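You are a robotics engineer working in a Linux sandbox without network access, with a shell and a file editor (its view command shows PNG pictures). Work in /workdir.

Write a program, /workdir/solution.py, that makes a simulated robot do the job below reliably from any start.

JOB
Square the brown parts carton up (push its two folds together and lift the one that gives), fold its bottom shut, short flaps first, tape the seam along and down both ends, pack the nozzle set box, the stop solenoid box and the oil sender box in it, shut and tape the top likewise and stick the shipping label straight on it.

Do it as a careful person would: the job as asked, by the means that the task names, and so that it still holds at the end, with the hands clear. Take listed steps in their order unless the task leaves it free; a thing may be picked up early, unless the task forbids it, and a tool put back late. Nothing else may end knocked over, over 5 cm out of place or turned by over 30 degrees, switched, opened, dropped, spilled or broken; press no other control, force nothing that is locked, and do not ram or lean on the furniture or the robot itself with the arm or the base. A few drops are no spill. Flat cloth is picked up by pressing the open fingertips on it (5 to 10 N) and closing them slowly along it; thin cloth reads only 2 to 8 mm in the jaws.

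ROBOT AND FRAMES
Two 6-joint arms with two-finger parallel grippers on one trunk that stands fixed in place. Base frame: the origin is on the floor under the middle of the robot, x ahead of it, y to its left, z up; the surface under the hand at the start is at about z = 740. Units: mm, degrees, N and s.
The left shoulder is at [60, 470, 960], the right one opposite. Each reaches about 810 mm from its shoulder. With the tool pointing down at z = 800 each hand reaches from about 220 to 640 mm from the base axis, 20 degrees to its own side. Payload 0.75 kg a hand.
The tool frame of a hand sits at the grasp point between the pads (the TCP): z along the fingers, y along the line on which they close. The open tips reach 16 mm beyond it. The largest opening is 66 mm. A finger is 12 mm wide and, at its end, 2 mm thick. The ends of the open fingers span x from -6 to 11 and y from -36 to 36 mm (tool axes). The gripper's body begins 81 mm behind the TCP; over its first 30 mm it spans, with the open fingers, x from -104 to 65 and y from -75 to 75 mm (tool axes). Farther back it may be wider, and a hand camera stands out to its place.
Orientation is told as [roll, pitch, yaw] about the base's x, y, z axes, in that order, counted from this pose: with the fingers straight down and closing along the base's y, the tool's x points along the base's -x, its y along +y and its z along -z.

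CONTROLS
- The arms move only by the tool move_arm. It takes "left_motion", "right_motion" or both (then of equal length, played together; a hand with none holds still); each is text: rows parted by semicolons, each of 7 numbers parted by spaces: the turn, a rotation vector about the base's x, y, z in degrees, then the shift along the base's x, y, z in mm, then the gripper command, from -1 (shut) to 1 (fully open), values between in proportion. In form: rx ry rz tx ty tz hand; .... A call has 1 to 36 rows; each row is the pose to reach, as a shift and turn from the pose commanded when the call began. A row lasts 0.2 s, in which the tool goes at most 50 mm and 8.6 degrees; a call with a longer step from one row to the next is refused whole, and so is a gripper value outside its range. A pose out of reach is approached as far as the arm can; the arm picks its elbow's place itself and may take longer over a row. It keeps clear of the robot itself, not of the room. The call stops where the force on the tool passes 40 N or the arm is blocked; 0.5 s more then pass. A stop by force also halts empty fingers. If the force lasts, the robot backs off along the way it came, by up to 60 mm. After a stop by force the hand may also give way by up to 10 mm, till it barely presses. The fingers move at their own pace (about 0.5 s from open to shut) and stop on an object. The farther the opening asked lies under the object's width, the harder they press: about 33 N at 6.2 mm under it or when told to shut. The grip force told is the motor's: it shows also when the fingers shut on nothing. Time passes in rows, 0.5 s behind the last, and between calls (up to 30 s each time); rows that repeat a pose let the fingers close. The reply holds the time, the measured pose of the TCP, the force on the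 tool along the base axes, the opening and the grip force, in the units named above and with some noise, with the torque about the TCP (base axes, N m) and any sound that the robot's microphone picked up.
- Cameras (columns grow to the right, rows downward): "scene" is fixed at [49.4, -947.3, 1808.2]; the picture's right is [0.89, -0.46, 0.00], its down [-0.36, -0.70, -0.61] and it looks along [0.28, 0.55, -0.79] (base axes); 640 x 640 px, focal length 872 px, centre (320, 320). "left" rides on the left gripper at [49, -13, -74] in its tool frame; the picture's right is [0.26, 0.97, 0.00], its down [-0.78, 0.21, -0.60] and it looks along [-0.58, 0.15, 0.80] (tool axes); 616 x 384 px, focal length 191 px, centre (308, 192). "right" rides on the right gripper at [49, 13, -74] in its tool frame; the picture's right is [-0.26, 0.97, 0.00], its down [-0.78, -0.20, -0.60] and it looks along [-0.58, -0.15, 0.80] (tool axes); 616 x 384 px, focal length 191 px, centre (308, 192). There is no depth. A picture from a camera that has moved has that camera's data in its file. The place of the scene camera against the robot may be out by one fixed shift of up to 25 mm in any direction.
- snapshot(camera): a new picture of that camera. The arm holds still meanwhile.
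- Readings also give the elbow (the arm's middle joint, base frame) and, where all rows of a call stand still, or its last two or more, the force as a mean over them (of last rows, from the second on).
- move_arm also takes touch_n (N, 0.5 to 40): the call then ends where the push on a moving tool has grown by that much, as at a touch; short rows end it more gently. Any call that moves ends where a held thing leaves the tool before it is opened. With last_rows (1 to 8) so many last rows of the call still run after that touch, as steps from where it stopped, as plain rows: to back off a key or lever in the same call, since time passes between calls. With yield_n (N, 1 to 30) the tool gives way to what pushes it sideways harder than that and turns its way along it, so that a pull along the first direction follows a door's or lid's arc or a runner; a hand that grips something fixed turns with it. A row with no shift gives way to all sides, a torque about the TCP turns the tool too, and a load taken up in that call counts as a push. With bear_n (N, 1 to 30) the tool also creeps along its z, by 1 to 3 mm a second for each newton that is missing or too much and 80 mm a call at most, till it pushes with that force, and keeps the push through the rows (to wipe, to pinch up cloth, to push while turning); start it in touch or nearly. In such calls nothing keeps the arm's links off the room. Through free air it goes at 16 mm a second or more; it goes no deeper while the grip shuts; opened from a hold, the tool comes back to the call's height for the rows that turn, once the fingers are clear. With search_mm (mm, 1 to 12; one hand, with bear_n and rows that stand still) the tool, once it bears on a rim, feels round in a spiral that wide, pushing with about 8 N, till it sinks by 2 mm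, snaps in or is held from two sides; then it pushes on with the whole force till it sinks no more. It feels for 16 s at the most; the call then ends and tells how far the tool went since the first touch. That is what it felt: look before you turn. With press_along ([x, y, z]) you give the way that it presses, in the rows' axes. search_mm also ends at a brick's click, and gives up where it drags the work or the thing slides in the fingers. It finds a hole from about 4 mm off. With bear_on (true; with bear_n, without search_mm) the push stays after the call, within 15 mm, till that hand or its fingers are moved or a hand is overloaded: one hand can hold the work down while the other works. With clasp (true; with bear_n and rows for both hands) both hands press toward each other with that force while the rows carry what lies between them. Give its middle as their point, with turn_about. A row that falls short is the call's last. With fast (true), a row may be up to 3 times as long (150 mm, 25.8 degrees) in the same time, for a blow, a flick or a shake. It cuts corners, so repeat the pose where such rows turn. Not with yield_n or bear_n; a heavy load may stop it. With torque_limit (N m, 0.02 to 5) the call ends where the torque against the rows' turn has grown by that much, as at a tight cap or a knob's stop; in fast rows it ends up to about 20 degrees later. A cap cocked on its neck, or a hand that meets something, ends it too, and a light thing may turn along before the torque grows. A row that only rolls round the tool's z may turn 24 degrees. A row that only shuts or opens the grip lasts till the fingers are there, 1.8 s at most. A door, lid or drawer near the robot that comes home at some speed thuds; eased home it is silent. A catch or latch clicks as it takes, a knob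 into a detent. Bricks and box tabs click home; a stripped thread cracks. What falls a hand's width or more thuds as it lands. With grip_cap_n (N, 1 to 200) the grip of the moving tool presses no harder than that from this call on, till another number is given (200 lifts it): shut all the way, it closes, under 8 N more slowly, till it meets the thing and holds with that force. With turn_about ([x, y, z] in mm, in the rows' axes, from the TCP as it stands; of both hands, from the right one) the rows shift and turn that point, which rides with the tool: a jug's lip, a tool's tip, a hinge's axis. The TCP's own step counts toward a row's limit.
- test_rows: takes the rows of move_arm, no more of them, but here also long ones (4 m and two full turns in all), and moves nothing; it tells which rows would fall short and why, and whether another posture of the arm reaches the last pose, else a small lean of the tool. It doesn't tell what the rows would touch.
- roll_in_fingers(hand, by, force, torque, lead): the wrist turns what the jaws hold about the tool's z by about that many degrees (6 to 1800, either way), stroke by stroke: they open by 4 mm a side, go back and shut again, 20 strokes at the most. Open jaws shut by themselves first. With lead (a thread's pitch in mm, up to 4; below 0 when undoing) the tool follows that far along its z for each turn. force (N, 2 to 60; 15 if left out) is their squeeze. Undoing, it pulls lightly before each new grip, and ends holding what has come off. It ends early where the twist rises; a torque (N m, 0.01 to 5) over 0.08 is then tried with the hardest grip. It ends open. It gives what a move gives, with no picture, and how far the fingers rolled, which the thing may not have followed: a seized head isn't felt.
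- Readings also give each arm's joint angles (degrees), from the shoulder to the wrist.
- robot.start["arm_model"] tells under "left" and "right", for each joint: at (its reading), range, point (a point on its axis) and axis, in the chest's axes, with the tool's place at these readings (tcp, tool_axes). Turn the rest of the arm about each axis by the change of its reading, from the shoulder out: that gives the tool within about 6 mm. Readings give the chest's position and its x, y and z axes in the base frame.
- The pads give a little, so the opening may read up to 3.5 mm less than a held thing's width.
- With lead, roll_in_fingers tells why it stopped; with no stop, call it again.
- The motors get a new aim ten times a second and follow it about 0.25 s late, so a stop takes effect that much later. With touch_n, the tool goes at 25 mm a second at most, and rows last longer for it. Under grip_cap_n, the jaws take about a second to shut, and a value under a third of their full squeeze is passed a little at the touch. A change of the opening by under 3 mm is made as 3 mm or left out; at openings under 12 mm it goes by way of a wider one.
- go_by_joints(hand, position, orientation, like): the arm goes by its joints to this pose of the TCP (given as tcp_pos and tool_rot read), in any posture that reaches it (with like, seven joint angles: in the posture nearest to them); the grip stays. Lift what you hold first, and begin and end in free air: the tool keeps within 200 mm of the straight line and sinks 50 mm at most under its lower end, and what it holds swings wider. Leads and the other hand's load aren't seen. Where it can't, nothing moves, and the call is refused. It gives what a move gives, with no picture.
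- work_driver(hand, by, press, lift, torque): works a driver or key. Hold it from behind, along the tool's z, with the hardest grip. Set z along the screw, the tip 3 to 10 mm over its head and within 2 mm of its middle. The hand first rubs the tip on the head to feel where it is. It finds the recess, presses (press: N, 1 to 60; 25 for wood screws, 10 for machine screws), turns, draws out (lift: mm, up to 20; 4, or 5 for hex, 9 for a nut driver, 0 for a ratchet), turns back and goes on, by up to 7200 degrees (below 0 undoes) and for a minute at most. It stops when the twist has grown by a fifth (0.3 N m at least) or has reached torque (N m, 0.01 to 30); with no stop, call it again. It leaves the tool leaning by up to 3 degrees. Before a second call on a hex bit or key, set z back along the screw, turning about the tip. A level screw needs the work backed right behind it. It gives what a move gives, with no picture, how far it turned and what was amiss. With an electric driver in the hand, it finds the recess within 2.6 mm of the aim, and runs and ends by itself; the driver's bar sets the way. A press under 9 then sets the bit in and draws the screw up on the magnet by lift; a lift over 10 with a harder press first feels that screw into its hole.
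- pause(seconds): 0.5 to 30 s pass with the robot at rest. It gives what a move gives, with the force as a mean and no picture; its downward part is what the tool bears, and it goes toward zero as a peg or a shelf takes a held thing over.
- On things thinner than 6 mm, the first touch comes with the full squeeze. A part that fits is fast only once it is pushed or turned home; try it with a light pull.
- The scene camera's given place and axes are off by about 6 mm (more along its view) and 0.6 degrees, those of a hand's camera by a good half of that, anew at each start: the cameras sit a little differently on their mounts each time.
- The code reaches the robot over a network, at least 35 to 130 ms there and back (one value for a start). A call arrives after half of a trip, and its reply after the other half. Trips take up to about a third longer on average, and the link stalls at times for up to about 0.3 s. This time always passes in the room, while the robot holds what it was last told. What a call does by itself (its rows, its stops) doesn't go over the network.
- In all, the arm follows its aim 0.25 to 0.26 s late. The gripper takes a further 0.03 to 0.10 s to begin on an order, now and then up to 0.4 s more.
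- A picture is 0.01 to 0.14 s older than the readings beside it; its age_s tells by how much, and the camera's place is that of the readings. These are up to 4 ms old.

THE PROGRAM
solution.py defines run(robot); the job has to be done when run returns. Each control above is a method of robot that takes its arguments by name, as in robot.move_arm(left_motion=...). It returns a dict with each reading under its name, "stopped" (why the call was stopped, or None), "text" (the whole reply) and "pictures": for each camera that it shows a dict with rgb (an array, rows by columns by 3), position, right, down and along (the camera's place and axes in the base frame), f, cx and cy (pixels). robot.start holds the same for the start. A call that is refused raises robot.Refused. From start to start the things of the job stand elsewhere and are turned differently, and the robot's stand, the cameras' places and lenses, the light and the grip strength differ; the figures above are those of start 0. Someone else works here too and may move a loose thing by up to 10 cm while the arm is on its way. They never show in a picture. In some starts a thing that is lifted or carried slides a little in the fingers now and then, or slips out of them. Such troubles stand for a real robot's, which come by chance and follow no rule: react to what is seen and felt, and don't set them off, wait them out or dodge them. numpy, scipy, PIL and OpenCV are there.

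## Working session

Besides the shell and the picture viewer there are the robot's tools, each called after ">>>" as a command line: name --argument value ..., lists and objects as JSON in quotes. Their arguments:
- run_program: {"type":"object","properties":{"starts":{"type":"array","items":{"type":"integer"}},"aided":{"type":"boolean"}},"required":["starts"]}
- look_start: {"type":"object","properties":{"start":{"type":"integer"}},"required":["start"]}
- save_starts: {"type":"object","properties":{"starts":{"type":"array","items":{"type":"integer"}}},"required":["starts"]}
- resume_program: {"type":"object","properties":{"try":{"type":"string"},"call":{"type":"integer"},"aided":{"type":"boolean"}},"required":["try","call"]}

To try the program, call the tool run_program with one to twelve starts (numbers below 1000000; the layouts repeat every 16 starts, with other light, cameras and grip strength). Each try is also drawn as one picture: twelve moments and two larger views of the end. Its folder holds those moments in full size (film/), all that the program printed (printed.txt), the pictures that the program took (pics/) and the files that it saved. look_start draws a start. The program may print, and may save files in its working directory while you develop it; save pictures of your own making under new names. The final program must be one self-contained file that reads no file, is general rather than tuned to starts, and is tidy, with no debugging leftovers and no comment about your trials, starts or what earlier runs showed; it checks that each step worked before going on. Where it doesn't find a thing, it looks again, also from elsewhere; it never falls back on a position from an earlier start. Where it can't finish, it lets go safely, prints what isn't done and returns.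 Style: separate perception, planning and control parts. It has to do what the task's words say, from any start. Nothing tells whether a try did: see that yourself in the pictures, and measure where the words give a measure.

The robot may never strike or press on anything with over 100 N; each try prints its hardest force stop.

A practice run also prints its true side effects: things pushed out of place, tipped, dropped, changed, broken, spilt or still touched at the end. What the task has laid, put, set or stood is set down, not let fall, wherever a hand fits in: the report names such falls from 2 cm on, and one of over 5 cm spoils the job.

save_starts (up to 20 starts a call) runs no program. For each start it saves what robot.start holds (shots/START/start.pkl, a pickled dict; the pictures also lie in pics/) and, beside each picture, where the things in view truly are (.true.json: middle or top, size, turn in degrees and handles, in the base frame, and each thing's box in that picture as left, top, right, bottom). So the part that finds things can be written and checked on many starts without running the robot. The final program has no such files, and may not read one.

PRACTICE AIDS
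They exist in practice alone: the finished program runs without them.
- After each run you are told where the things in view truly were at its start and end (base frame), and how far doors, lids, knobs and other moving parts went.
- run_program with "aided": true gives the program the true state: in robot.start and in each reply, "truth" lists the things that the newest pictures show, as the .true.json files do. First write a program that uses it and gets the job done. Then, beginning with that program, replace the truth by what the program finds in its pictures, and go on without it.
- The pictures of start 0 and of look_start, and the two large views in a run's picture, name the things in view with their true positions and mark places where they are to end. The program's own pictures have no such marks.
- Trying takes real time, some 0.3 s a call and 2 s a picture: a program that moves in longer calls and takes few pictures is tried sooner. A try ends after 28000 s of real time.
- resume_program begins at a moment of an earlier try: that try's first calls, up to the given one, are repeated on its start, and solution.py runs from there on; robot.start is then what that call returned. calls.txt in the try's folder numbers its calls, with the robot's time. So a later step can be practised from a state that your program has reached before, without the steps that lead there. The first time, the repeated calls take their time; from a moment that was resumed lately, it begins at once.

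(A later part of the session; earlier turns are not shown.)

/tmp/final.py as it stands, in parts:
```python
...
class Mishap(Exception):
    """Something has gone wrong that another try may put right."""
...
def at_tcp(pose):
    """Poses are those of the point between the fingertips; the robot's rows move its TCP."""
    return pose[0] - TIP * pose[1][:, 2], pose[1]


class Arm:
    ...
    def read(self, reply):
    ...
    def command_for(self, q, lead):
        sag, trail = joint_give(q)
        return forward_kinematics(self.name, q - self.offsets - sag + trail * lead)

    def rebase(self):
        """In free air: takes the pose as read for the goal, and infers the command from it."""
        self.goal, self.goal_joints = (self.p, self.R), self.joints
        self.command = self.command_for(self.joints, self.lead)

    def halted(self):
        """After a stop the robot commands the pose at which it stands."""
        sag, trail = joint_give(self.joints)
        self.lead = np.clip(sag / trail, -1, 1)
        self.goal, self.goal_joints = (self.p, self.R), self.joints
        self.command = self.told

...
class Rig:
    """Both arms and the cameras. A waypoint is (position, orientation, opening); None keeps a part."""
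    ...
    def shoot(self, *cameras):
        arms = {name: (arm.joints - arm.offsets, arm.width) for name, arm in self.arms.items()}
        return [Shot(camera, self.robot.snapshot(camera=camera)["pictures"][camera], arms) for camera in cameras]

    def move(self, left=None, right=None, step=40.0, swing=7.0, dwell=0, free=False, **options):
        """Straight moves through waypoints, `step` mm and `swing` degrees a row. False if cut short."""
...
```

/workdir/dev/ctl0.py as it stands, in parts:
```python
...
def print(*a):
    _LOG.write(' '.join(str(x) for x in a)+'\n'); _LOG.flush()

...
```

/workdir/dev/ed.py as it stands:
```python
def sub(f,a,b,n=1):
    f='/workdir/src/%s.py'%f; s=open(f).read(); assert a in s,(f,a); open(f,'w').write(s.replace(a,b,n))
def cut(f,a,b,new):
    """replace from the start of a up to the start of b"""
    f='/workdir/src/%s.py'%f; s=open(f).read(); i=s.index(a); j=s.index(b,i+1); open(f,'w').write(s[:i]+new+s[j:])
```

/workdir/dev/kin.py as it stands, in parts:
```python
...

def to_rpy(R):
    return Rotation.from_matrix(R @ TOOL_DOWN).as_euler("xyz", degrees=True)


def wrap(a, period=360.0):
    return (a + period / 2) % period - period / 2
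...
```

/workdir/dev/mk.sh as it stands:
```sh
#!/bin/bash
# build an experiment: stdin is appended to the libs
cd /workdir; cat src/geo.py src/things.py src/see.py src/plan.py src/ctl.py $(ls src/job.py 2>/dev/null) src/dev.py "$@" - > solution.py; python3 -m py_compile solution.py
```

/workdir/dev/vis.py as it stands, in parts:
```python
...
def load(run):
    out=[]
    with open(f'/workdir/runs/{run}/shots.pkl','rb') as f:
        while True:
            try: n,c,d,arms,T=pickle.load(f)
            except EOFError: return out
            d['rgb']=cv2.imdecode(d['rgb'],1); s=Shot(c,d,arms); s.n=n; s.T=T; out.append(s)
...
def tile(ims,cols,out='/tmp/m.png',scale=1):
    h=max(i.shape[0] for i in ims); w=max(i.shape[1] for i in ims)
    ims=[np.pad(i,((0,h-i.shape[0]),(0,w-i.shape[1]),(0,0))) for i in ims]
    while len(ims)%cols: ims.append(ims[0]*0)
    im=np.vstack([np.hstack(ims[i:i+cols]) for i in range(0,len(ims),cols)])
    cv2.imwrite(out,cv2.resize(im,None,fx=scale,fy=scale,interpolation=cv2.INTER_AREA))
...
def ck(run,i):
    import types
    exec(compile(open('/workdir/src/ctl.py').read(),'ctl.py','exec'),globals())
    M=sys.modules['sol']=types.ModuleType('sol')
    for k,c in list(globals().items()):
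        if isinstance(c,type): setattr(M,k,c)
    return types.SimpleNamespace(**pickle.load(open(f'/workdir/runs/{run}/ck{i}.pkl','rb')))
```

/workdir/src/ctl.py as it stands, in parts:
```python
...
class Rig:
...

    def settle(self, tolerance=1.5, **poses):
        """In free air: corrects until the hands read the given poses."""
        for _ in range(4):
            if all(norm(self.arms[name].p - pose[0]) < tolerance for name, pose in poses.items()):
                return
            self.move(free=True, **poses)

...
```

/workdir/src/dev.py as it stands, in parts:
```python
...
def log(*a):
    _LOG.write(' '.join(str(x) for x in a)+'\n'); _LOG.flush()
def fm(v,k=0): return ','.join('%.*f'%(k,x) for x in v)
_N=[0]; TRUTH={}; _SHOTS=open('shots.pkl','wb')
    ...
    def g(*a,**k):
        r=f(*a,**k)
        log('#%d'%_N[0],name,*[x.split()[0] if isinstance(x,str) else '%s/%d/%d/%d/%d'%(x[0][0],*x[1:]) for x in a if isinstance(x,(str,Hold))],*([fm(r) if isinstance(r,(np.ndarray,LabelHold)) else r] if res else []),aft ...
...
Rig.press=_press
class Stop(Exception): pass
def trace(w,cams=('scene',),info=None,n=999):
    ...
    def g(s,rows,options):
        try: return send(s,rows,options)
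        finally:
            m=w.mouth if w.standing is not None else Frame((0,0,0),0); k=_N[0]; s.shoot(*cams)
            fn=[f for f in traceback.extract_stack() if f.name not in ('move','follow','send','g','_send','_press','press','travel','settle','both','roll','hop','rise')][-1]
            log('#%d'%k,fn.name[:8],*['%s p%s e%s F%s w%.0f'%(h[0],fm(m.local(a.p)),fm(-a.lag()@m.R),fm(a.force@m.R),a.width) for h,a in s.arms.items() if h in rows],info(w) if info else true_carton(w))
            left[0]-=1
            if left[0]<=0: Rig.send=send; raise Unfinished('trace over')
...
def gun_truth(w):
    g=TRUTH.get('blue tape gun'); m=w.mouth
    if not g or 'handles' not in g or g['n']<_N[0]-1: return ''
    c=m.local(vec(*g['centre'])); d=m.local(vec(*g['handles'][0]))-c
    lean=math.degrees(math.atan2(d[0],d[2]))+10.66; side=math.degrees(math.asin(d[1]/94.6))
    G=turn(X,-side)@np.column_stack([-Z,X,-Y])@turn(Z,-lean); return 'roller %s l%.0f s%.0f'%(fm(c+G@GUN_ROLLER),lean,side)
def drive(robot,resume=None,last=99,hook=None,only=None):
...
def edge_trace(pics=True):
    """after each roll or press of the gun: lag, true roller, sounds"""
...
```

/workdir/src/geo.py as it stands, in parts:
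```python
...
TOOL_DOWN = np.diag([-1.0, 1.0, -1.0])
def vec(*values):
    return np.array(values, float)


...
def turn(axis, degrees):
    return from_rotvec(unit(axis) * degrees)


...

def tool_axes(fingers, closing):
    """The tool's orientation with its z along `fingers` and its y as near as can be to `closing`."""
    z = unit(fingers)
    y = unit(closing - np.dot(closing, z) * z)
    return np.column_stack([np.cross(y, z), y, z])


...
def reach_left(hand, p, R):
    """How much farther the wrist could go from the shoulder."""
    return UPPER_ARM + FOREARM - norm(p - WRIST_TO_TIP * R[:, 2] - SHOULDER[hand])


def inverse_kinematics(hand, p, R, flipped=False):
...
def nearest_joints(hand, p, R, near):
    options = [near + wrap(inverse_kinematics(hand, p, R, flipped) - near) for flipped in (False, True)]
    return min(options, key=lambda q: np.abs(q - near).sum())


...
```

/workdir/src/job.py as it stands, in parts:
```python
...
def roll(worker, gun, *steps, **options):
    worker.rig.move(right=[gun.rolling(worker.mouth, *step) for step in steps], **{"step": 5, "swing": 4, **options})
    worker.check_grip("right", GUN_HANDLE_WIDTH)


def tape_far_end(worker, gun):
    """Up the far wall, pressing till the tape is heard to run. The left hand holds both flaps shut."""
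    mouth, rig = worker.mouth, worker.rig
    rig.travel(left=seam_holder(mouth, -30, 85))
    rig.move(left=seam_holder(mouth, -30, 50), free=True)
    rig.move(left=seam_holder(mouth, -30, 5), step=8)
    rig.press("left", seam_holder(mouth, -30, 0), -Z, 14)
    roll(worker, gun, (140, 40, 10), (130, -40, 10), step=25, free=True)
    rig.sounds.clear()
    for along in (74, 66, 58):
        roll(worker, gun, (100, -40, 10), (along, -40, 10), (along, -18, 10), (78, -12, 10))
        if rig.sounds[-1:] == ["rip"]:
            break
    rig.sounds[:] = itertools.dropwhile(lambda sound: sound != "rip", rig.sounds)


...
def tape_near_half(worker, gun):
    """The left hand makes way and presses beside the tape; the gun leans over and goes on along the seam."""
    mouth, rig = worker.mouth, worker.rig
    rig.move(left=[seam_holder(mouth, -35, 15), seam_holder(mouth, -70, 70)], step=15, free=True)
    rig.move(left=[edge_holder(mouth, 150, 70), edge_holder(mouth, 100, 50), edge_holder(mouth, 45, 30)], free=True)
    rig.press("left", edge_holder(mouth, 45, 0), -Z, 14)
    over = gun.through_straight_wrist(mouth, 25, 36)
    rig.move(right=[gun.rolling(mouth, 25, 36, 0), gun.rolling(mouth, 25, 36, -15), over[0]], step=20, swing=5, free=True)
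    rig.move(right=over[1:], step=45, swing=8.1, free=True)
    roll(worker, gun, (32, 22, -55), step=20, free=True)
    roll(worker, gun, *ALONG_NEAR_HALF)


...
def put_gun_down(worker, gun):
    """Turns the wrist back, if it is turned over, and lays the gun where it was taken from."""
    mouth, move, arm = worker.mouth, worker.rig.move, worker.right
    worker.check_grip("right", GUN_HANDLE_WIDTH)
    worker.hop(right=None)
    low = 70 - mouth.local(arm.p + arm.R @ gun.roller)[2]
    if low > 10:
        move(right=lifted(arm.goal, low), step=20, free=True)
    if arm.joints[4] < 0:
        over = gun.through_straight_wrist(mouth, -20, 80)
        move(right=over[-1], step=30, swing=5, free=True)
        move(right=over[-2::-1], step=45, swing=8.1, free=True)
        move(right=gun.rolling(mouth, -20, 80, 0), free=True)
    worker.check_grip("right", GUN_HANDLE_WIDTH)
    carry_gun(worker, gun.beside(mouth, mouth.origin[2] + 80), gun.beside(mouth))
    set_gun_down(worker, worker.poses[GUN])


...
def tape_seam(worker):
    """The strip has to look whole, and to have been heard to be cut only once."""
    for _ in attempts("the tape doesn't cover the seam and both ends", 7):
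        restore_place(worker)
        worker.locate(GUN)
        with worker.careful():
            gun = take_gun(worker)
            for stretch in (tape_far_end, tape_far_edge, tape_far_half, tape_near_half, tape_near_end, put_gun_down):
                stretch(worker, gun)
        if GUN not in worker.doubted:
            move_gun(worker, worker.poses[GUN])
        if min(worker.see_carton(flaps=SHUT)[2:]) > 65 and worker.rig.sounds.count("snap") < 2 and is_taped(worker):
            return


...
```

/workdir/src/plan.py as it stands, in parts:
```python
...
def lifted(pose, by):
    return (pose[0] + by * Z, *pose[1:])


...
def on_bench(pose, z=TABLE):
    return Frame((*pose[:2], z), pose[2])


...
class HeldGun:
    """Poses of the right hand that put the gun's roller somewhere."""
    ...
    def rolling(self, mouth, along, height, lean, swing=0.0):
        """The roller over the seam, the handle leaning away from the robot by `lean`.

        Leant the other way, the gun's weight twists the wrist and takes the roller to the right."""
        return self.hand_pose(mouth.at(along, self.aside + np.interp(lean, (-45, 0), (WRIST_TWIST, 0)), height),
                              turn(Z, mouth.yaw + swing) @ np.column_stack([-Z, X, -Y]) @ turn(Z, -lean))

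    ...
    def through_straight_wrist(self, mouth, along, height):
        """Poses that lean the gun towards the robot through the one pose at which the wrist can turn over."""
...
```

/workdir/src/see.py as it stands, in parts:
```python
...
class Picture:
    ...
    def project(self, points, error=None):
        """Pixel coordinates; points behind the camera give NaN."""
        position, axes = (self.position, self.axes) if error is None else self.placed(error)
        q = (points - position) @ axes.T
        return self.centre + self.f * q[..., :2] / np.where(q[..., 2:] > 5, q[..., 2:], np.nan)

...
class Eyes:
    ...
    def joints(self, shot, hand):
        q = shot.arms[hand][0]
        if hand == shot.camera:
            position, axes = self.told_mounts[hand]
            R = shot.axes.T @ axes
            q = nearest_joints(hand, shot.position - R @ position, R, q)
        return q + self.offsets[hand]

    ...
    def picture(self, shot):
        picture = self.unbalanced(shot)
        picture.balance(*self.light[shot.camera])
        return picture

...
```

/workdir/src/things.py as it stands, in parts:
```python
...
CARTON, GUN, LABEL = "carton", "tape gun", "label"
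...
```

View /tmp/m.png

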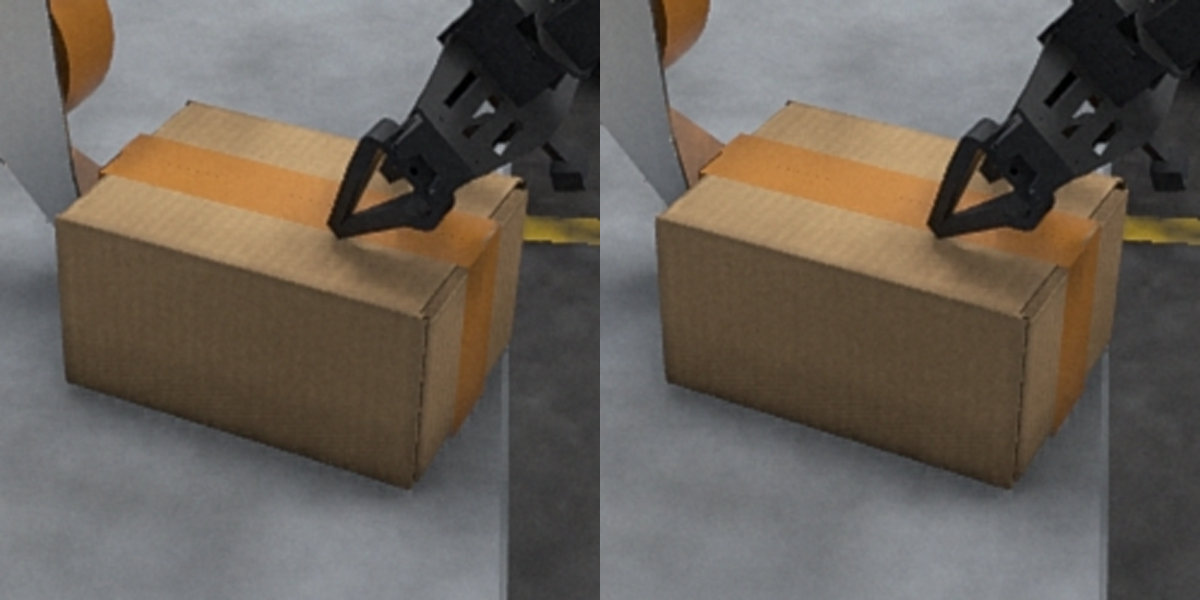

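```bash
cd /workdir; python3 - <<'EOF'
exec(open('/workdir/dev/ed.py').read())
sub('geo','''def tool_axes(fingers, closing):''','''def to_rpy(R):
    return Rotation.from_matrix(R @ TOOL_DOWN.T).as_euler("xyz", degrees=True)


def tool_axes(fingers, closing):''')
sub('ctl','''    def settle(self, tolerance=1.5, **poses):''','''    def turn_wrist_over(self, hand, way):
        """Through the straight wrist. Should the rows stick there, the arm goes by its joints to just above the end."""
        arm = self.arms[hand]
        q = arm.goal_joints
        for pose in (*way, lifted(way[-1], 10)):
            q = nearest_joints(hand, *pose[:2], q)
        if self.move(step=45, swing=8.1, free=True, **{hand: way}):
            return
        p, R = at_tcp(arm.command_for(q, arm.lead))
        try:
            self.take(self.robot.go_by_joints(hand=hand, position=p.tolist(), orientation=to_rpy(R).tolist(),
                                              like=np.insert(q - arm.offsets, 2, 0).tolist()))
        except self.robot.Refused as refusal:
            raise Mishap(f"the wrist doesn't turn over ({refusal})")
        arm.rebase()

    def settle(self, tolerance=1.5, **poses):''')
sub('job','''    rig.move(right=over[1:], step=45, swing=8.1, free=True)''','''    rig.turn_wrist_over("right", over[1:])''')
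sub('job','''        move(right=over[-2::-1], step=45, swing=8.1, free=True)''','''        worker.rig.turn_wrist_over("right", over[-2::-1])''')
sub('job','''    roll(worker, gun, (140, 40, 10), (130, -40, 10), step=25, free=True)''','''    roll(worker, gun, (140, 40, 10), (130, -40, 14), step=25, free=True)''')
sub('job','''(100, -40, 10), (along, -40, 10), (along, -18, 10), (78, -12, 10))''','''(100, -40, 14), (along, -40, 14), (along, -18, 14), (78, -12, 12))''')
sub('dev','''class Stop(Exception): pass''','''_two0=Rig.turn_wrist_over
def _two(s,hand,way):
    t=s.take; n=[0]
    def take(rep): n[0]+=1; t(rep)
    k=_N[0]; s.take=take
    try: _two0(s,hand,way)
    finally:
        del s.take
        if n[0]>_N[0]-k: _N[0]+=1; log('  BYJOINTS#%d'%_N[0],fm(s.arms[hand].joints),'err',fm(s.arms[hand].p-way[-1][0]),s.reply['stopped'])
Rig.turn_wrist_over=_two
class Stop(Exception): pass''')
EOF
python3 - <<'EOF'
exec(open('/workdir/dev/vis.py').read())
import glob
for run in ('166_start163','166_start162','166_start172','166_start174','160_start129'):
    w=ck(run,14)
    for nm,place,top in (('bottom',w.taping_place,914),('top',w.packing_place,844.5)):
        m=on_bench(place,top); g=HeldGun(np.zeros(6))
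        print(run,nm,place,[(l,round(reach_left('right',*g.rolling(m,130,-40,l)[:2])),inverse_kinematics('right',*g.rolling(m,130,-40,l)[:2]).round().tolist()) for l in (10,14)])
EOF
dev/mk.sh <<'EOF'
def run(robot):
    def f(w):
        rig=w.rig; rig.take(robot.start); [a.rebase() for a in rig.arms.values()]; w.right.opening=0
        w.standing=vec(361,-70,-19,97,84,88,89); gun=HeldGun(vec(2,-4,7,-1,3,-2)); mouth=w.mouth
        w.poses[GUN]=vec(457,-387,-7); edge_trace()
        for stretch in (tape_far_end, tape_far_edge, tape_far_half, tape_near_half, tape_near_end, put_gun_down): stretch(w,gun)
    drive(robot,resume=('166_start163',14),last=14,only=[f])
EOF
```

```text
166_start163 bottom [362. -68. -20.] [(10, 77, [22.0, 27.0, 70.0, 50.0, 59.0, 119.0]), (14, 65, [20.0, 30.0, 65.0, 51.0, 63.0, 122.0])]
166_start163 top [336. -10. -20.] [(10, 99, [29.0, 30.0, 78.0, 55.0, 47.0, 114.0]), (14, 88, [27.0, 33.0, 74.0, 56.0, 51.0, 116.0])]
166_start162 bottom [362. -68. -20.] [(10, 77, [22.0, 27.0, 70.0, 50.0, 59.0, 119.0]), (14, 65, [20.0, 30.0, 65.0, 51.0, 63.0, 122.0])]
166_start162 top [336. -10. -20.] [(10, 99, [29.0, 30.0, 78.0, 55.0, 47.0, 114.0]), (14, 88, [27.0, 33.0, 74.0, 56.0, 51.0, 116.0])]
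166_start172 bottom [362. -68. -20.] [(10, 77, [22.0, 27.0, 70.0, 50.0, 59.0, 119.0]), (14, 65, [20.0, 30.0, 65.0, 51.0, 63.0, 122.0])]
166_start172 top [329. -40. -10.] [(10, 74, [28.0, 35.0, 69.0, 54.0, 58.0, 110.0]), (14, 60, [26.0, 39.0, 63.0, 55.0, 62.0, 113.0])]
166_start174 bottom [362. -68. -20.] [(10, 77, [22.0, 27.0, 70.0, 50.0, 59.0, 119.0]), (14, 65, [20.0, 30.0, 65.0, 51.0, 63.0, 122.0])]
166_start174 top [336. -10. -20.] [(10, 99, [29.0, 30.0, 78.0, 55.0, 47.0, 114.0]), (14, 88, [27.0, 33.0, 74.0, 56.0, 51.0, 116.0])]
160_start129 bottom [362. -68. -20.] [(10, 77, [22.0, 27.0, 70.0, 50.0, 59.0, 119.0]), (14, 65, [20.0, 30.0, 65.0, 51.0, 63.0, 122.0])]
160_start129 top [336. -10. -20.] [(10, 99, [29.0, 30.0, 78.0, 55.0, 47.0, 114.0]), (14, 88, [27.0, 33.0, 74.0, 56.0, 51.0, 116.0])]
```

>>> resume_program --try "166_start163" --call 583 --aided true

```text
start 163: the program ran to its end; ended at 1062 s after 44 calls; force stops 0; side effects: none; picture: runs/171_start163/film.png
truly, at the start (base frame, mm): brown parts carton middle [437.0, -37.0, 742.0], turned -67.0 degrees; nozzle set box middle [332.0, 293.0, 756.0], turned 116.0 degrees; brown parts carton inside top [396.0, -55.0, 813.0], turned -67.0 degrees; stop solenoid box middle [436.0, 280.0, 762.0], turned -118.0 degrees; oil sender box middle [577.0, 84.0, 760.0], turned 177.0 degrees; shipping label middle [570.0, 246.0, 815.0], turned -113.0 degrees; brown parts carton left bottom flap middle [349.0, -43.0, 748.0], turned to 0.0 degrees (shut 90.0, open 0.0); brown parts carton front bottom flap middle [357.0, -72.0, 742.0], turned to 0.0 degrees (shut 90.0, open 0.0); brown parts carton back bottom flap middle [413.0, -200.0, 751.0], turned to 0.0 degrees (shut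 90.0, open 0.0); brown parts carton left wall middle [425.0, -10.0, 748.0], turned to 2.0 degrees (shut 90.0, open 0.0); brown parts carton back wall middle [492.0, -166.0, 751.0], turned to 178.0 degrees (shut 90.0, open 0.0); brown parts carton left top flap middle [500.0, 23.0, 748.0], turned to 0.0 degrees (shut 90.0, open 0.0); brown parts carton front top flap middle [516.0, -3.0, 742.0], turned to 0.0 degrees (shut 90.0, open 0.0); label feeder middle [601.0, 233.0, 777.0], turned -113.0 degrees; brown parts carton back top flap middle [571.0, -131.0, 751.0], turned to 0.0 degrees (shut 90.0, open 0.0); blue tape gun middle [439.0, -383.0, 769.0], turned -1.0 degrees
truly, at the end (base frame, mm): brown parts carton middle [393.0, -3.0, 792.0], turned -20.0 degrees; shipping label middle [570.0, 246.0, 815.0], turned -113.0 degrees; blue tape gun middle [473.0, -386.0, 769.0], turned -7.0 degrees; brown parts carton back top flap middle [358.0, -105.0, 843.0], turned to 90.1 degrees (shut 90.0, open 0.0); brown parts carton right top flap middle [431.0, -94.0, 839.0], turned to 90.0 degrees (shut 90.0, open 0.0); brown parts carton right wall middle [465.0, -106.0, 792.0], turned to 88.8 degrees (shut 90.0, open 0.0); brown parts carton front top flap middle [381.0, -37.0, 843.0], turned to 90.3 degrees (shut 90.0, open 0.0); brown parts carton left top flap middle [308.0, -48.0, 839.0], turned to 90.0 degrees (shut 90.0, open 0.0); label feeder middle [601.0, 233.0, 777.0], turned -113.0 degrees; brown parts carton front bottom flap middle [381.0, -37.0, 742.0], turned to 90.0 degrees (shut 90.0, open 0.0); brown parts carton left wall middle [274.0, -36.0, 792.0], turned to 88.8 degrees (shut 90.0, open 0.0)
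truly, parts that move: brown parts carton left bottom flap turns from 90 (shut) to 0 (open) degrees: 0 at the start, 0 to 0 on the way, 0 at the end; brown parts carton front bottom flap turns from 90 (shut) to 0 (open) degrees: 0 at the start, 0 to 90 on the way, 90 at the end; brown parts carton back bottom flap turns from 90 (shut) to 0 (open) degrees: 0 at the start, 0 to 0 on the way, 0 at the end; brown parts carton left wall turns from 90 (shut) to 0 (open) degrees: 2 at the start, 2 to 88.8 on the way, 88.8 at the end; brown parts carton back wall turns from 90 (shut) to 0 (open) degrees: 178 at the start, 91.2 to 178 on the way, 91.2 at the end; brown parts carton left top flap turns from 90 (shut) to 0 (open) degrees: 0 at the start, 0 to 90 on the way, 90 at the end; brown parts carton front top flap turns from 90 (shut) to 0 (open) degrees: 0 at the start, 0 to 90.3 on the way, 90.3 at the end; brown parts carton back top flap turns from 90 (shut) to 0 (open) degrees: 0 at the start, 0 to 90.3 on the way, 90.1 at the end
```

```bash
cd /workdir; cat runs/171_start163/log.txt | cut -c1-220
```

```text
== ck14 @486 t=963.8 f
#490 press l lag14 depth14 F19
  SND#492 rip, snap, rip, snap, rip
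  ROLL 78,-12 lag -8,4 > 122,-4,-29l2s0 RSRSR
  SND#494 rip, rip
  ROLL 65,-3 lag -2,-16 > 57,1,12l5s-0 RR
  SND#496 rip, rip
  ROLL 25,-3 lag -2,-16 > 16,0,12l5s-0 RR
#500 press l lag14 depth14 F16
  SND#504 rip, rip, rip, rip, rip
  ROLL -92,-19 lag -2,-11 > -60,5,10l-59s1 RRRRR
  SND#506 rip, rip
  ROLL -127,-8 lag -1,-1 > -126,1,-17l-54s1 RR
  SND#509 rip
#511 press r lag10 depth21 F10
  ROLL -96,-23 lag 8,-1 > -110,3,-38l-51s-0 
  SND#514 rip, snap
  ROLL -137,-44 lag -1,5 > -145,-5,-58l-18s1 RS
== ck15 @530 t=1062.2 END
```

```bash
cd /workdir; python3 - <<'EOF'
exec(open('/workdir/dev/vis.py').read())
S=load('166_start163')
ims=[]
for s in S:
    if 553<=s.n<=556 or 770<=s.n<=774:
        print(s.n,s.camera if hasattr(s,'camera') else s.__dict__.keys())
        d=[v for v in s.__dict__.values() if isinstance(v,np.ndarray) and v.ndim==3]
        im=d[0] if d else s.data['rgb']
        if im.shape[0]<600: ims.append(im[:,:,::-1].astype(np.uint8))
tile(ims,2)
EOF
```

```text
554 left
555 right
556 scene
772 left
773 right
774 scene
```

View /tmp/m.png

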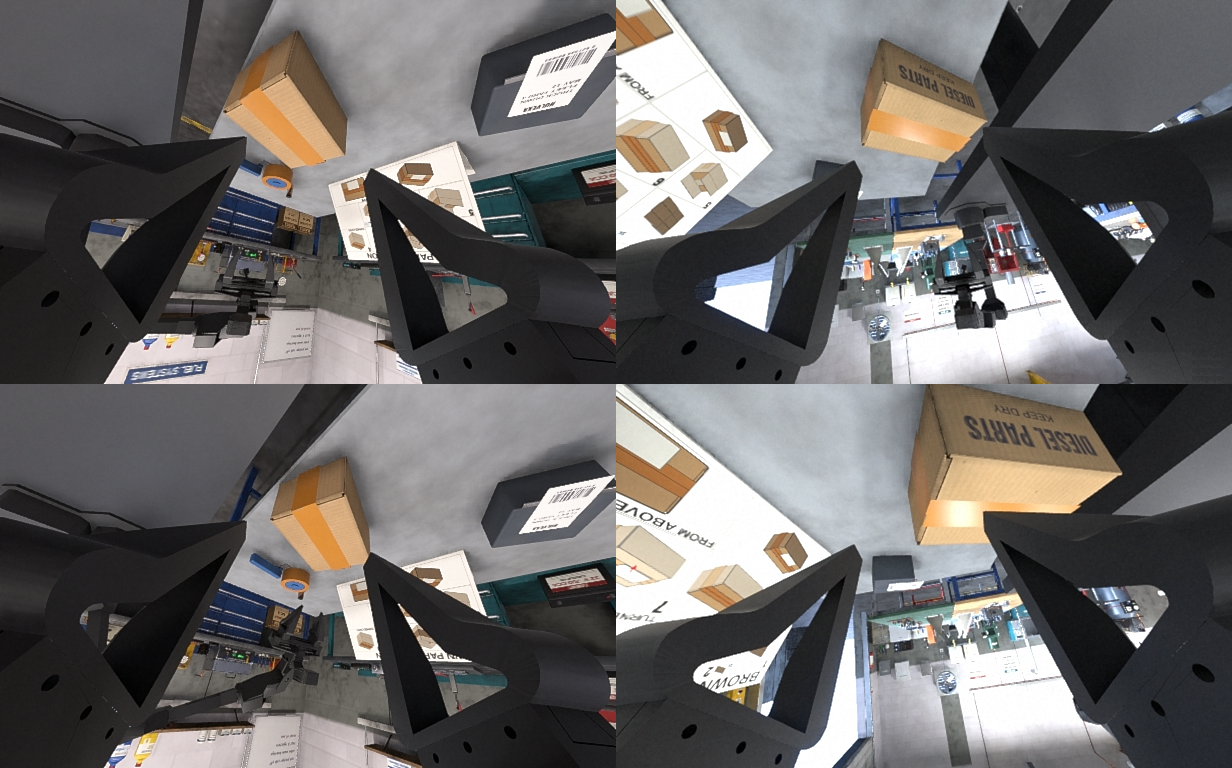

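```bash
cd /workdir; python3 - <<'EOF'
exec(open('/workdir/dev/vis.py').read())
S=load('166_start163'); w=ck('166_start163',15)
ims=[]
for n,st in ((555,vec(361,-70,-19)),(773,vec(368,-80,-20))):
    s=[s for s in S if s.n==n][0]; P=w.eyes.picture(s); m=on_bench(st,844.5)
    u,v=np.meshgrid(np.linspace(-80,80,400),np.linspace(10,-110,300))
    pts=m.place(np.stack([np.full(u.size,104.),u.ravel(),v.ravel()],1))
    px=P.project(pts); px=px[0] if isinstance(px,tuple) else px
    ims.append(cv2.remap(P.rgb[:,:,::-1].clip(0,255).astype(np.uint8),px[:,0].reshape(u.shape).astype(np.float32),px[:,1].reshape(u.shape).astype(np.float32),cv2.INTER_CUBIC))
tile(ims,2)
EOF
grep -n "def tape_is_whole" -B 22 -A 14 src/see.py
```

```text
385-
386-def find_held_gun(pictures):
387-    """How far the gun is off its usual seat. The pictures are relative to the hand."""
388-    sideways = vec(0, 0, 0, *gun_in_hand(np.zeros(6))[1][:, 1])
389-    fits = [Fit(held_gun_model, tilt * sideways, (5, 5, 5, 2, 5, 3), pictures, (16, 12, 8, 5, 4, 3, 3)) for tilt in (0, 4, -4)]
390-    return sure(max(fits, key=lambda fit: fit.agreement), 0.45, 9)
391-
392-
393-def find_held_label(pictures, place, level, tilt):
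394-    """It may have swivelled in the fingers."""
395-    pinch = Frame((*place[:2], 0), place[2]).place(LABEL_GRIP)
396-    guesses = [(*Frame(pinch, place[2] + d).place(-LABEL_GRIP)[:2], place[2] + d, 18) for d in (0, 15, -15, 30, -30)]
397-    found = sure(best_fit(held_label_model(level, tilt), guesses, (10, 10, 8, 8), pictures), 0.5)
398-    return None if found is None else found[:3]
399-
400-
401-def find_stuck_label(pictures, place, top):
402-    sheet = rectangle("white", top, (-LABEL_HALF_LENGTH, LABEL_HALF_LENGTH), (-LABEL_HALF_WIDTH, LABEL_HALF_WIDTH), 10)
403-    pose, score = scan(pictures, sheet, place[2] + np.arange(-40, 41, 10), around(place, 120))
404-    return sure(Fit(label_model(top), pose, (10, 10, 8), pictures), 0.45) if score > 0.35 else None
405-
406-
407:def tape_is_whole(pictures, mouth):
408-    """Whether the seam, and a stretch down each end, is redder than the bare card beside it."""
409-    def redder(picture, middle, normal):
410-        points = mouth.place(middle + np.outer((-7, 0, 7, -60, -52, -44, 44, 52, 60), Y))
411-        if unit(mouth.local(picture.position) - middle) @ normal < 0.2 or not picture.shows(points).all():
412-            return False
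413-        red = chroma(picture.sample(picture.rgb, picture.project(points)))[:, 0]
414-        return red[:3].min() - np.median(red[3:]) > 0.06
415-
416-    spots = [(x * X, Z) for x in range(-90, 91, 15)]
417-    spots += [(vec(side * (HALF_LENGTH + HALF_CARD), 0, -depth), side * X) for side in (1, -1) for depth in (14, 22, 30)]
418-    return all(any(redder(picture, *spot) for picture in pictures) for spot in spots)
419-
420-
421-def shows_through(pictures, mouth, colour):
```

View /tmp/m.png

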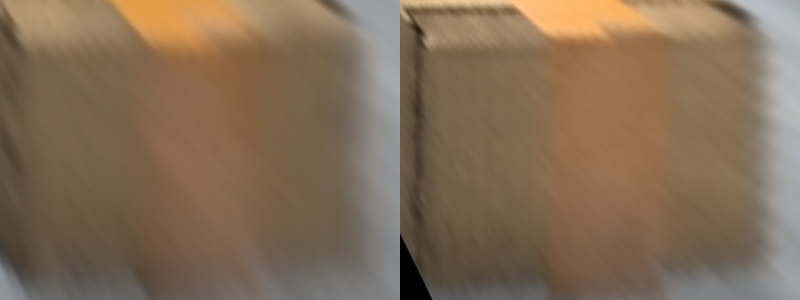

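```bash
cd /workdir; python3 - <<'EOF'
exec(open('/workdir/dev/ed.py').read())
sub('job','(130, -40, 14)','(130, -40, 10)')
sub('job','''(100, -40, 14), (along, -40, 14), (along, -18, 14), (78, -12, 12))''','''(100, -40, 10), (along, -40, 10), (along, -18, 10), (78, -12, 10))''')
sub('job','''    rig.sounds[:] = itertools.dropwhile(lambda sound: sound != "rip", rig.sounds)''','''    rig.sounds.clear()''')
sub('job','''    """The strip has to look whole, and to have been heard to be cut only once."""''','''    """The strip has to look whole, and to have been heard to be cut only once on its way from the far wall."""''')
EOF
grep -n itertools src/*.py
dev/mk.sh <<'EOF'
def run(robot):
    def f(w):
        rig=w.rig; rig.take(robot.start); [a.rebase() for a in rig.arms.values()]; w.right.opening=0
        w.standing=vec(361,-70,-19,97,84,88,89); gun=HeldGun(vec(2,-4,7,-1,3,-2)); mouth=w.mouth
        w.poses[GUN]=vec(457,-387,-7); edge_trace()
        t0=gun.through_straight_wrist
        gun.through_straight_wrist=lambda *a:[(p,turn(Z,3)@R,o) for p,R,o in t0(*a)]
        tw=Rig.turn_wrist_over
        def two(s,hand,way):
            tw(s,hand,way); s.shoot('scene'); log('after turn',gun_truth(w),fm(w.right.joints))
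        Rig.turn_wrist_over=two
        for stretch in (tape_far_end, tape_far_edge, tape_far_half, tape_near_half, tape_near_end, put_gun_down): stretch(w,gun)
    drive(robot,resume=('166_start163',14),last=14,only=[f])
EOF
```

```text
src/geo.py:10:import itertools
src/plan.py:102:    return list(itertools.product(*ranges))
```

>>> resume_program --try "166_start163" --call 583 --aided true

```text
start 163: the program ran to its end; ended at 999 s after 17 calls; force stops 0; side effects: pk carton front top is still touched; pk gun is still touched; picture: runs/172_start163/film.png
truly, at the start (base frame, mm): brown parts carton middle [437.0, -37.0, 742.0], turned -67.0 degrees; nozzle set box middle [332.0, 293.0, 756.0], turned 116.0 degrees; brown parts carton inside top [396.0, -55.0, 813.0], turned -67.0 degrees; stop solenoid box middle [436.0, 280.0, 762.0], turned -118.0 degrees; oil sender box middle [577.0, 84.0, 760.0], turned 177.0 degrees; shipping label middle [570.0, 246.0, 815.0], turned -113.0 degrees; brown parts carton left bottom flap middle [349.0, -43.0, 748.0], turned to 0.0 degrees (shut 90.0, open 0.0); brown parts carton front bottom flap middle [357.0, -72.0, 742.0], turned to 0.0 degrees (shut 90.0, open 0.0); brown parts carton back bottom flap middle [413.0, -200.0, 751.0], turned to 0.0 degrees (shut 90.0, open 0.0); brown parts carton left wall middle [425.0, -10.0, 748.0], turned to 2.0 degrees (shut 90.0, open 0.0); brown parts carton back wall middle [492.0, -166.0, 751.0], turned to 178.0 degrees (shut 90.0, open 0.0); brown parts carton left top flap middle [500.0, 23.0, 748.0], turned to 0.0 degrees (shut 90.0, open 0.0); brown parts carton front top flap middle [516.0, -3.0, 742.0], turned to 0.0 degrees (shut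 90.0, open 0.0); label feeder middle [601.0, 233.0, 777.0], turned -113.0 degrees; brown parts carton back top flap middle [571.0, -131.0, 751.0], turned to 0.0 degrees (shut 90.0, open 0.0); blue tape gun middle [439.0, -383.0, 769.0], turned -1.0 degrees
truly, at the end (base frame, mm): brown parts carton middle [393.0, -3.0, 792.0], turned -20.0 degrees; shipping label middle [570.0, 246.0, 815.0], turned -113.0 degrees; brown parts carton front top flap middle [381.0, -37.0, 843.0], turned to 90.3 degrees (shut 90.0, open 0.0); brown parts carton right top flap middle [432.0, -94.0, 839.0], turned to 90.0 degrees (shut 90.0, open 0.0); blue tape gun middle [331.0, -71.0, 1016.0], turned 6.0 degrees; brown parts carton back top flap middle [359.0, -106.0, 843.0], turned to 90.3 degrees (shut 90.0, open 0.0); brown parts carton left top flap middle [308.0, -48.0, 839.0], turned to 90.0 degrees (shut 90.0, open 0.0); brown parts carton right wall middle [465.0, -106.0, 792.0], turned to 88.8 degrees (shut 90.0, open 0.0); brown parts carton back wall middle [346.0, -139.0, 792.0], turned to 91.2 degrees (shut 90.0, open 0.0); brown parts carton left wall middle [274.0, -36.0, 792.0], turned to 88.8 degrees (shut 90.0, open 0.0); label feeder middle [601.0, 233.0, 777.0], turned -113.0 degrees; leaflet middle [799.0, -112.0, 873.0], turned -94.0 degrees
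truly, parts that move: brown parts carton left bottom flap turns from 90 (shut) to 0 (open) degrees: 0 at the start, 0 to 0 on the way, 0 at the end; brown parts carton front bottom flap turns from 90 (shut) to 0 (open) degrees: 0 at the start, 0 to 90.1 on the way, 90 at the end; brown parts carton back bottom flap turns from 90 (shut) to 0 (open) degrees: 0 at the start, 0 to 0 on the way, 0 at the end; brown parts carton left wall turns from 90 (shut) to 0 (open) degrees: 2 at the start, 2 to 88.8 on the way, 88.8 at the end; brown parts carton back wall turns from 90 (shut) to 0 (open) degrees: 178 at the start, 91.2 to 178 on the way, 91.2 at the end; brown parts carton left top flap turns from 90 (shut) to 0 (open) degrees: 0 at the start, 0 to 90 on the way, 90 at the end; brown parts carton front top flap turns from 90 (shut) to 0 (open) degrees: 0 at the start, 0 to 90.3 on the way, 90.3 at the end; brown parts carton back top flap turns from 90 (shut) to 0 (open) degrees: 0 at the start, 0 to 90.3 on the way, 90.3 at the end
```

```bash
cd /workdir; cat runs/172_start163/log.txt | cut -c1-220
```

```text
== ck14 @486 t=963.8 f
#490 press l lag14 depth14 F21
  SND#492 rip, snap, rip, snap, rip
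  ROLL 78,-12 lag -9,4 > 122,-4,-27l1s-0 RSRSR
  SND#494 rip, rip
  ROLL 65,-3 lag -2,-16 > 60,1,12l4s-0 RR
  SND#496 rip, rip
  ROLL 25,-3 lag -2,-16 > 21,-1,12l4s0 RR
#500 press l lag14 depth14 F18
  STOP#502 None ["right hand out of reach, approached as far as the arm can: row 3 (row 3: the arm can't take that pose from this posture; short by 16.0 mm and 5.0 degrees)"]
  MISHAP#502 the wrist doesn't turn over (it found no way there; nothing moved) < _two:2769 turn_wrist_over:1682
UNFINISHED the wrist doesn't turn over (it found no way there; nothing moved)
```

```bash
cd /workdir; tail -3 runs/172_start163/calls.txt; dev/mk.sh <<'EOF'
def by_joints(rig,hand,q,tag):
    arm=rig.arms[hand]
    p,R=at_tcp(arm.command_for(q,arm.lead)); t=rig.reply['t']
    try: rep=rig.robot.go_by_joints(hand=hand,position=p.tolist(),orientation=to_rpy(R).tolist(),like=np.insert(q-arm.offsets,2,0).tolist())
    except rig.robot.Refused as e: log(tag,'REFUSED',e,fm(q),'from',fm(arm.joints)); return False
    rig.take(rep); arm.rebase(); log(tag,'dt %.1f'%(rep['t']-t),'goal',fm(q),'read',fm(arm.joints)); return True
def run(robot):
    def f(w):
        rig=w.rig; rig.take(robot.start); [a.halted() for a in rig.arms.values()]; w.right.opening=0
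        w.standing=vec(361,-70,-19,97,84,88,89); gun=HeldGun(vec(2,-4,7,-1,3,-2)); mouth=w.mouth
        rig.shoot('scene'); log(gun_truth(w),fm(robot.start['right_joint angles']))
        over=gun.through_straight_wrist(mouth,25,36)
        def flipped(pose): return nearest_joints('right',*pose[:2],vec(70,-9,137,38,-21,85))
        ok=by_joints(rig,'right',flipped(lifted(over[-1],10)),'plain')
        if not ok: ok=by_joints(rig,'right',flipped(lifted(over[-1],30)),'higher')
        if not ok:
            rig.move(right=lifted(over[0],10),step=20,swing=5,free=True); rig.shoot('scene'); log(gun_truth(w))
            ok=by_joints(rig,'right',flipped(lifted(over[-1],10)),'back first')
        rig.shoot('scene'); log(gun_truth(w))
    drive(robot,resume=('166_start163',14),last=14,only=[f])
EOF
```

```text
597 994.9 s move_arm
598 997.7 s move_arm
599 999.3 s move_arm
```

>>> resume_program --try "172_start163" --call 599 --aided true

```text
start 163: the program ran to its end; ended at 1003 s after 7 calls; force stops 0; side effects: pk carton front top is still touched; pk gun is still touched; picture: runs/173_start163/film.png
truly, at the start (base frame, mm): brown parts carton middle [437.0, -37.0, 742.0], turned -67.0 degrees; nozzle set box middle [332.0, 293.0, 756.0], turned 116.0 degrees; brown parts carton inside top [396.0, -55.0, 813.0], turned -67.0 degrees; stop solenoid box middle [436.0, 280.0, 762.0], turned -118.0 degrees; oil sender box middle [577.0, 84.0, 760.0], turned 177.0 degrees; shipping label middle [570.0, 246.0, 815.0], turned -113.0 degrees; brown parts carton left bottom flap middle [349.0, -43.0, 748.0], turned to 0.0 degrees (shut 90.0, open 0.0); brown parts carton front bottom flap middle [357.0, -72.0, 742.0], turned to 0.0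 degrees (shut 90.0, open 0.0); brown parts carton back bottom flap middle [413.0, -200.0, 751.0], turned to 0.0 degrees (shut 90.0, open 0.0); brown parts carton left wall middle [425.0, -10.0, 748.0], turned to 2.0 degrees (shut 90.0, open 0.0); brown parts carton back wall middle [492.0, -166.0, 751.0], turned to 178.0 degrees (shut 90.0, open 0.0); brown parts carton left top flap middle [500.0, 23.0, 748.0], turned to 0.0 degrees (shut 90.0, open 0.0); brown parts carton front top flap middle [516.0, -3.0, 742.0], turned to 0.0 degrees (shut 90.0, open 0.0); label feeder middle [601.0, 233.0, 777.0], turned -113.0 degrees; brown parts carton back top flap middle [571.0, -131.0, 751.0], turned to 0.0 degrees (shut 90.0, open 0.0); blue tape gun middle [439.0, -383.0, 769.0], turned -1.0 degrees
truly, at the end (base frame, mm): brown parts carton middle [393.0, -3.0, 792.0], turned -20.0 degrees; shipping label middle [570.0, 246.0, 815.0], turned -113.0 degrees; brown parts carton front top flap middle [381.0, -37.0, 843.0], turned to 90.3 degrees (shut 90.0, open 0.0); brown parts carton right top flap middle [432.0, -94.0, 839.0], turned to 90.0 degrees (shut 90.0, open 0.0); blue tape gun middle [303.0, -76.0, 995.0], turned 0.0 degrees; brown parts carton back top flap middle [359.0, -106.0, 843.0], turned to 90.2 degrees (shut 90.0, open 0.0); brown parts carton left top flap middle [308.0, -48.0, 839.0], turned to 90.0 degrees (shut 90.0, open 0.0); brown parts carton right wall middle [465.0, -106.0, 792.0], turned to 88.8 degrees (shut 90.0, open 0.0); brown parts carton back wall middle [346.0, -139.0, 792.0], turned to 91.2 degrees (shut 90.0, open 0.0); brown parts carton left wall middle [274.0, -36.0, 792.0], turned to 88.8 degrees (shut 90.0, open 0.0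); label feeder middle [601.0, 233.0, 777.0], turned -113.0 degrees; leaflet middle [799.0, -112.0, 873.0], turned -94.0 degrees
truly, parts that move: brown parts carton left bottom flap turns from 90 (shut) to 0 (open) degrees: 0 at the start, 0 to 0 on the way, 0 at the end; brown parts carton front bottom flap turns from 90 (shut) to 0 (open) degrees: 0 at the start, 0 to 90 on the way, 90 at the end; brown parts carton back bottom flap turns from 90 (shut) to 0 (open) degrees: 0 at the start, 0 to 0 on the way, 0 at the end; brown parts carton left wall turns from 90 (shut) to 0 (open) degrees: 2 at the start, 2 to 88.8 on the way, 88.8 at the end; brown parts carton back wall turns from 90 (shut) to 0 (open) degrees: 178 at the start, 91.2 to 178 on the way, 91.2 at the end; brown parts carton left top flap turns from 90 (shut) to 0 (open) degrees: 0 at the start, 0 to 90 on the way, 90 at the end; brown parts carton front top flap turns from 90 (shut) to 0 (open) degrees: 0 at the start, 0 to 90.3 on the way, 90.3 at the end; brown parts carton back top flap turns from 90 (shut) to 0 (open) degrees: 0 at the start, 0 to 90.3 on the way, 90.2 at the end
```

```bash
cd /workdir; cat runs/173_start163/log.txt | cut -c1-220
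```

```text
== ck14 @486 t=999.3 f
roller 21,36,37 l-39 s-19 57,-10,0,127,101,5,26
plain REFUSED it found no way there; nothing moved 70,-10,136,42,-19,81 from 57,-10,127,100,7,26
higher REFUSED it found no way there; nothing moved 70,-13,134,53,-16,70 from 57,-10,127,100,7,26
roller 16,26,60 l-26 s-14
back first dt 1.8 goal 70,-10,136,42,-19,81 read 69,-9,135,43,-17,81
roller 25,12,27 l-51 s-17
== ck15 @490 t=1002.9 END
```

```bash
cd /workdir; python3 - <<'EOF'
exec(open('/workdir/dev/ed.py').read())
cut('ctl','    def turn_wrist_over(self','    def settle(self','''    def turn_wrist_over(self, hand, way):
        """From a way's first pose through the straight wrist. Should the rows stick there, the arm goes by its joints."""
        arm = self.arms[hand]
        q = arm.goal_joints
        for pose in (*way, lifted(way[-1], 10)):
            q = nearest_joints(hand, *pose[:2], q)
        if self.move(step=45, swing=8.1, free=True, **{hand: way[1:]}):
            return
        self.move(step=20, swing=5, free=True, **{hand: lifted(way[0], 10)})
        p, R = at_tcp(arm.command_for(q, arm.lead))
        try:
            self.take(self.robot.go_by_joints(hand=hand, position=p.tolist(), orientation=to_rpy(R).tolist(),
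                                              like=np.insert(q - arm.offsets, 2, 0).tolist()))
        except self.robot.Refused as refusal:
            raise Mishap(f"the wrist doesn't turn over ({refusal})")
        arm.rebase()

''')
sub('job','rig.turn_wrist_over("right", over[1:])','rig.turn_wrist_over("right", over)')
EOF
grep -n "def turn_wrist_over" -A 19 src/ctl.py | tail -5; grep -h -A1 "STOP#" runs/1{58,59,60,66}_*/log.txt | cut -c1-170 | head -30
```

```text
142-        arm.rebase()
143-
144-    def settle(self, tolerance=1.5, **poses):
145-        """In free air: corrects until the hands read the given poses."""
146-        for _ in range(4):
  STOP#466 None ["right hand out of reach, approached as far as the arm can: row 3 (row 3: the arm can't take that pose from this posture; short by 19.0 mm and 6.0 degree
  SND#468 rip, rip, rip, rip, rip
--
  STOP#48 stopped in row 6 (left hand): the held thing left the tool; the comman []
  MISHAP#50 the left hand doesn't hold what it should < move_box:1959 check_grip:1786
--
  STOP#530 None ["left hand out of reach, approached as far as the arm can: row 11 (row 11: the arm can't take that pose from this posture; short by 9.0 mm and 5.0 degree
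  DIP l 30,-2,124,1,10,28 > 47,9,139,7,-51,86 961/953/961 take_label
--
  STOP#251 None ["right hand out of reach, approached as far as the arm can: row 3 (row 3: the arm can't take that pose from this posture; short by 11.0 mm and 5.0 degree
#265 locate tape 398,-685,5,1 err 1,3,1
--
  STOP#289 None ["right hand out of reach, approached as far as the arm can: row 13 (row 13: the arm can't take that pose from this posture; short by 8.0 mm and 7.0 degre
  STOP#290 None ["right hand out of reach, approached as far as the arm can: row 1 (row 1: the arm can't take that pose from this posture; short by 18.0 mm and 4.0 degree
#293 see_tipped 365,-79,-24
--
  STOP#411 stopped in row 8 (left hand): the held thing left the tool; the comman []
  STOP#413 stopped in row 15 (right hand): the held thing left the tool; the comm []
#421 sees_standing 362,-88,-18,92,93,-60,-62 true 364,-88,-18 b-63 f-62 l75 r78 w88
--
  STOP#158 None ["right hand out of reach, approached as far as the arm can: row 3 (row 3: the arm can't take that pose from this posture; short by 15.0 mm and 5.0 degree
  SND#160 rip, rip, rip, rip, rip
--
  STOP#240 None ["left hand out of reach, approached as far as the arm can: row 16 (row 16: the arm would meet the robot's body; short by 4.0 mm and 1.0 degrees)"]
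  STOP#241 None ["left hand out of reach, approached as far as the arm can: row 1 (row 1: the arm would meet the robot's body; short by 4.0 mm and 2.0 degrees)"]
#244 locate nozzle 223,266,66 err -1,6,0
--
  STOP#332 stopped in row 10 (left hand): the held thing left the tool; the comma []
#341 sees_standing 362,-69,-16,103,90,-63,-62 true 360,-74,-16 b-61 f-63 l75 r71 w87
--
```

```bash
cd /workdir; python3 - <<'EOF'
exec(open('/workdir/dev/ed.py').read())
sub('ctl','''        if self.move(step=45, swing=8.1, free=True, **{hand: way[1:]}):
            return
''','''        self.move(step=45, swing=8.1, free=True, **{hand: way[1:]})
        if np.abs(arm.joints - q).max() < 25:
            return
''')
sub('job','''        worker.rig.turn_wrist_over("right", over[-2::-1])''','''        move(right=over[-2::-1], step=45, swing=8.1, free=True)''')
EOF
dev/mk.sh <<'EOF'
def run(robot):
    def f(w):
        rig=w.rig; rig.take(robot.start); [a.rebase() for a in rig.arms.values()]; w.right.opening=0
        w.standing=vec(361,-70,-19,97,84,88,89); gun=HeldGun(vec(2,-4,7,-1,3,-2)); mouth=w.mouth
        w.poses[GUN]=vec(457,-387,-7); edge_trace()
        t0=gun.through_straight_wrist
        gun.through_straight_wrist=lambda *a:[(p,turn(Z,3)@R,o) for p,R,o in t0(*a)]
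        tw=Rig.turn_wrist_over
        def two(s,hand,way):
            tw(s,hand,way); s.shoot('scene'); log('after turn',gun_truth(w),fm(w.right.joints))
        Rig.turn_wrist_over=two
        for stretch in (tape_far_end, tape_far_edge, tape_far_half, tape_near_half, tape_near_end, put_gun_down): stretch(w,gun)
    drive(robot,resume=('166_start163',14),last=14,only=[f])
EOF
```

```text
(no output)
```

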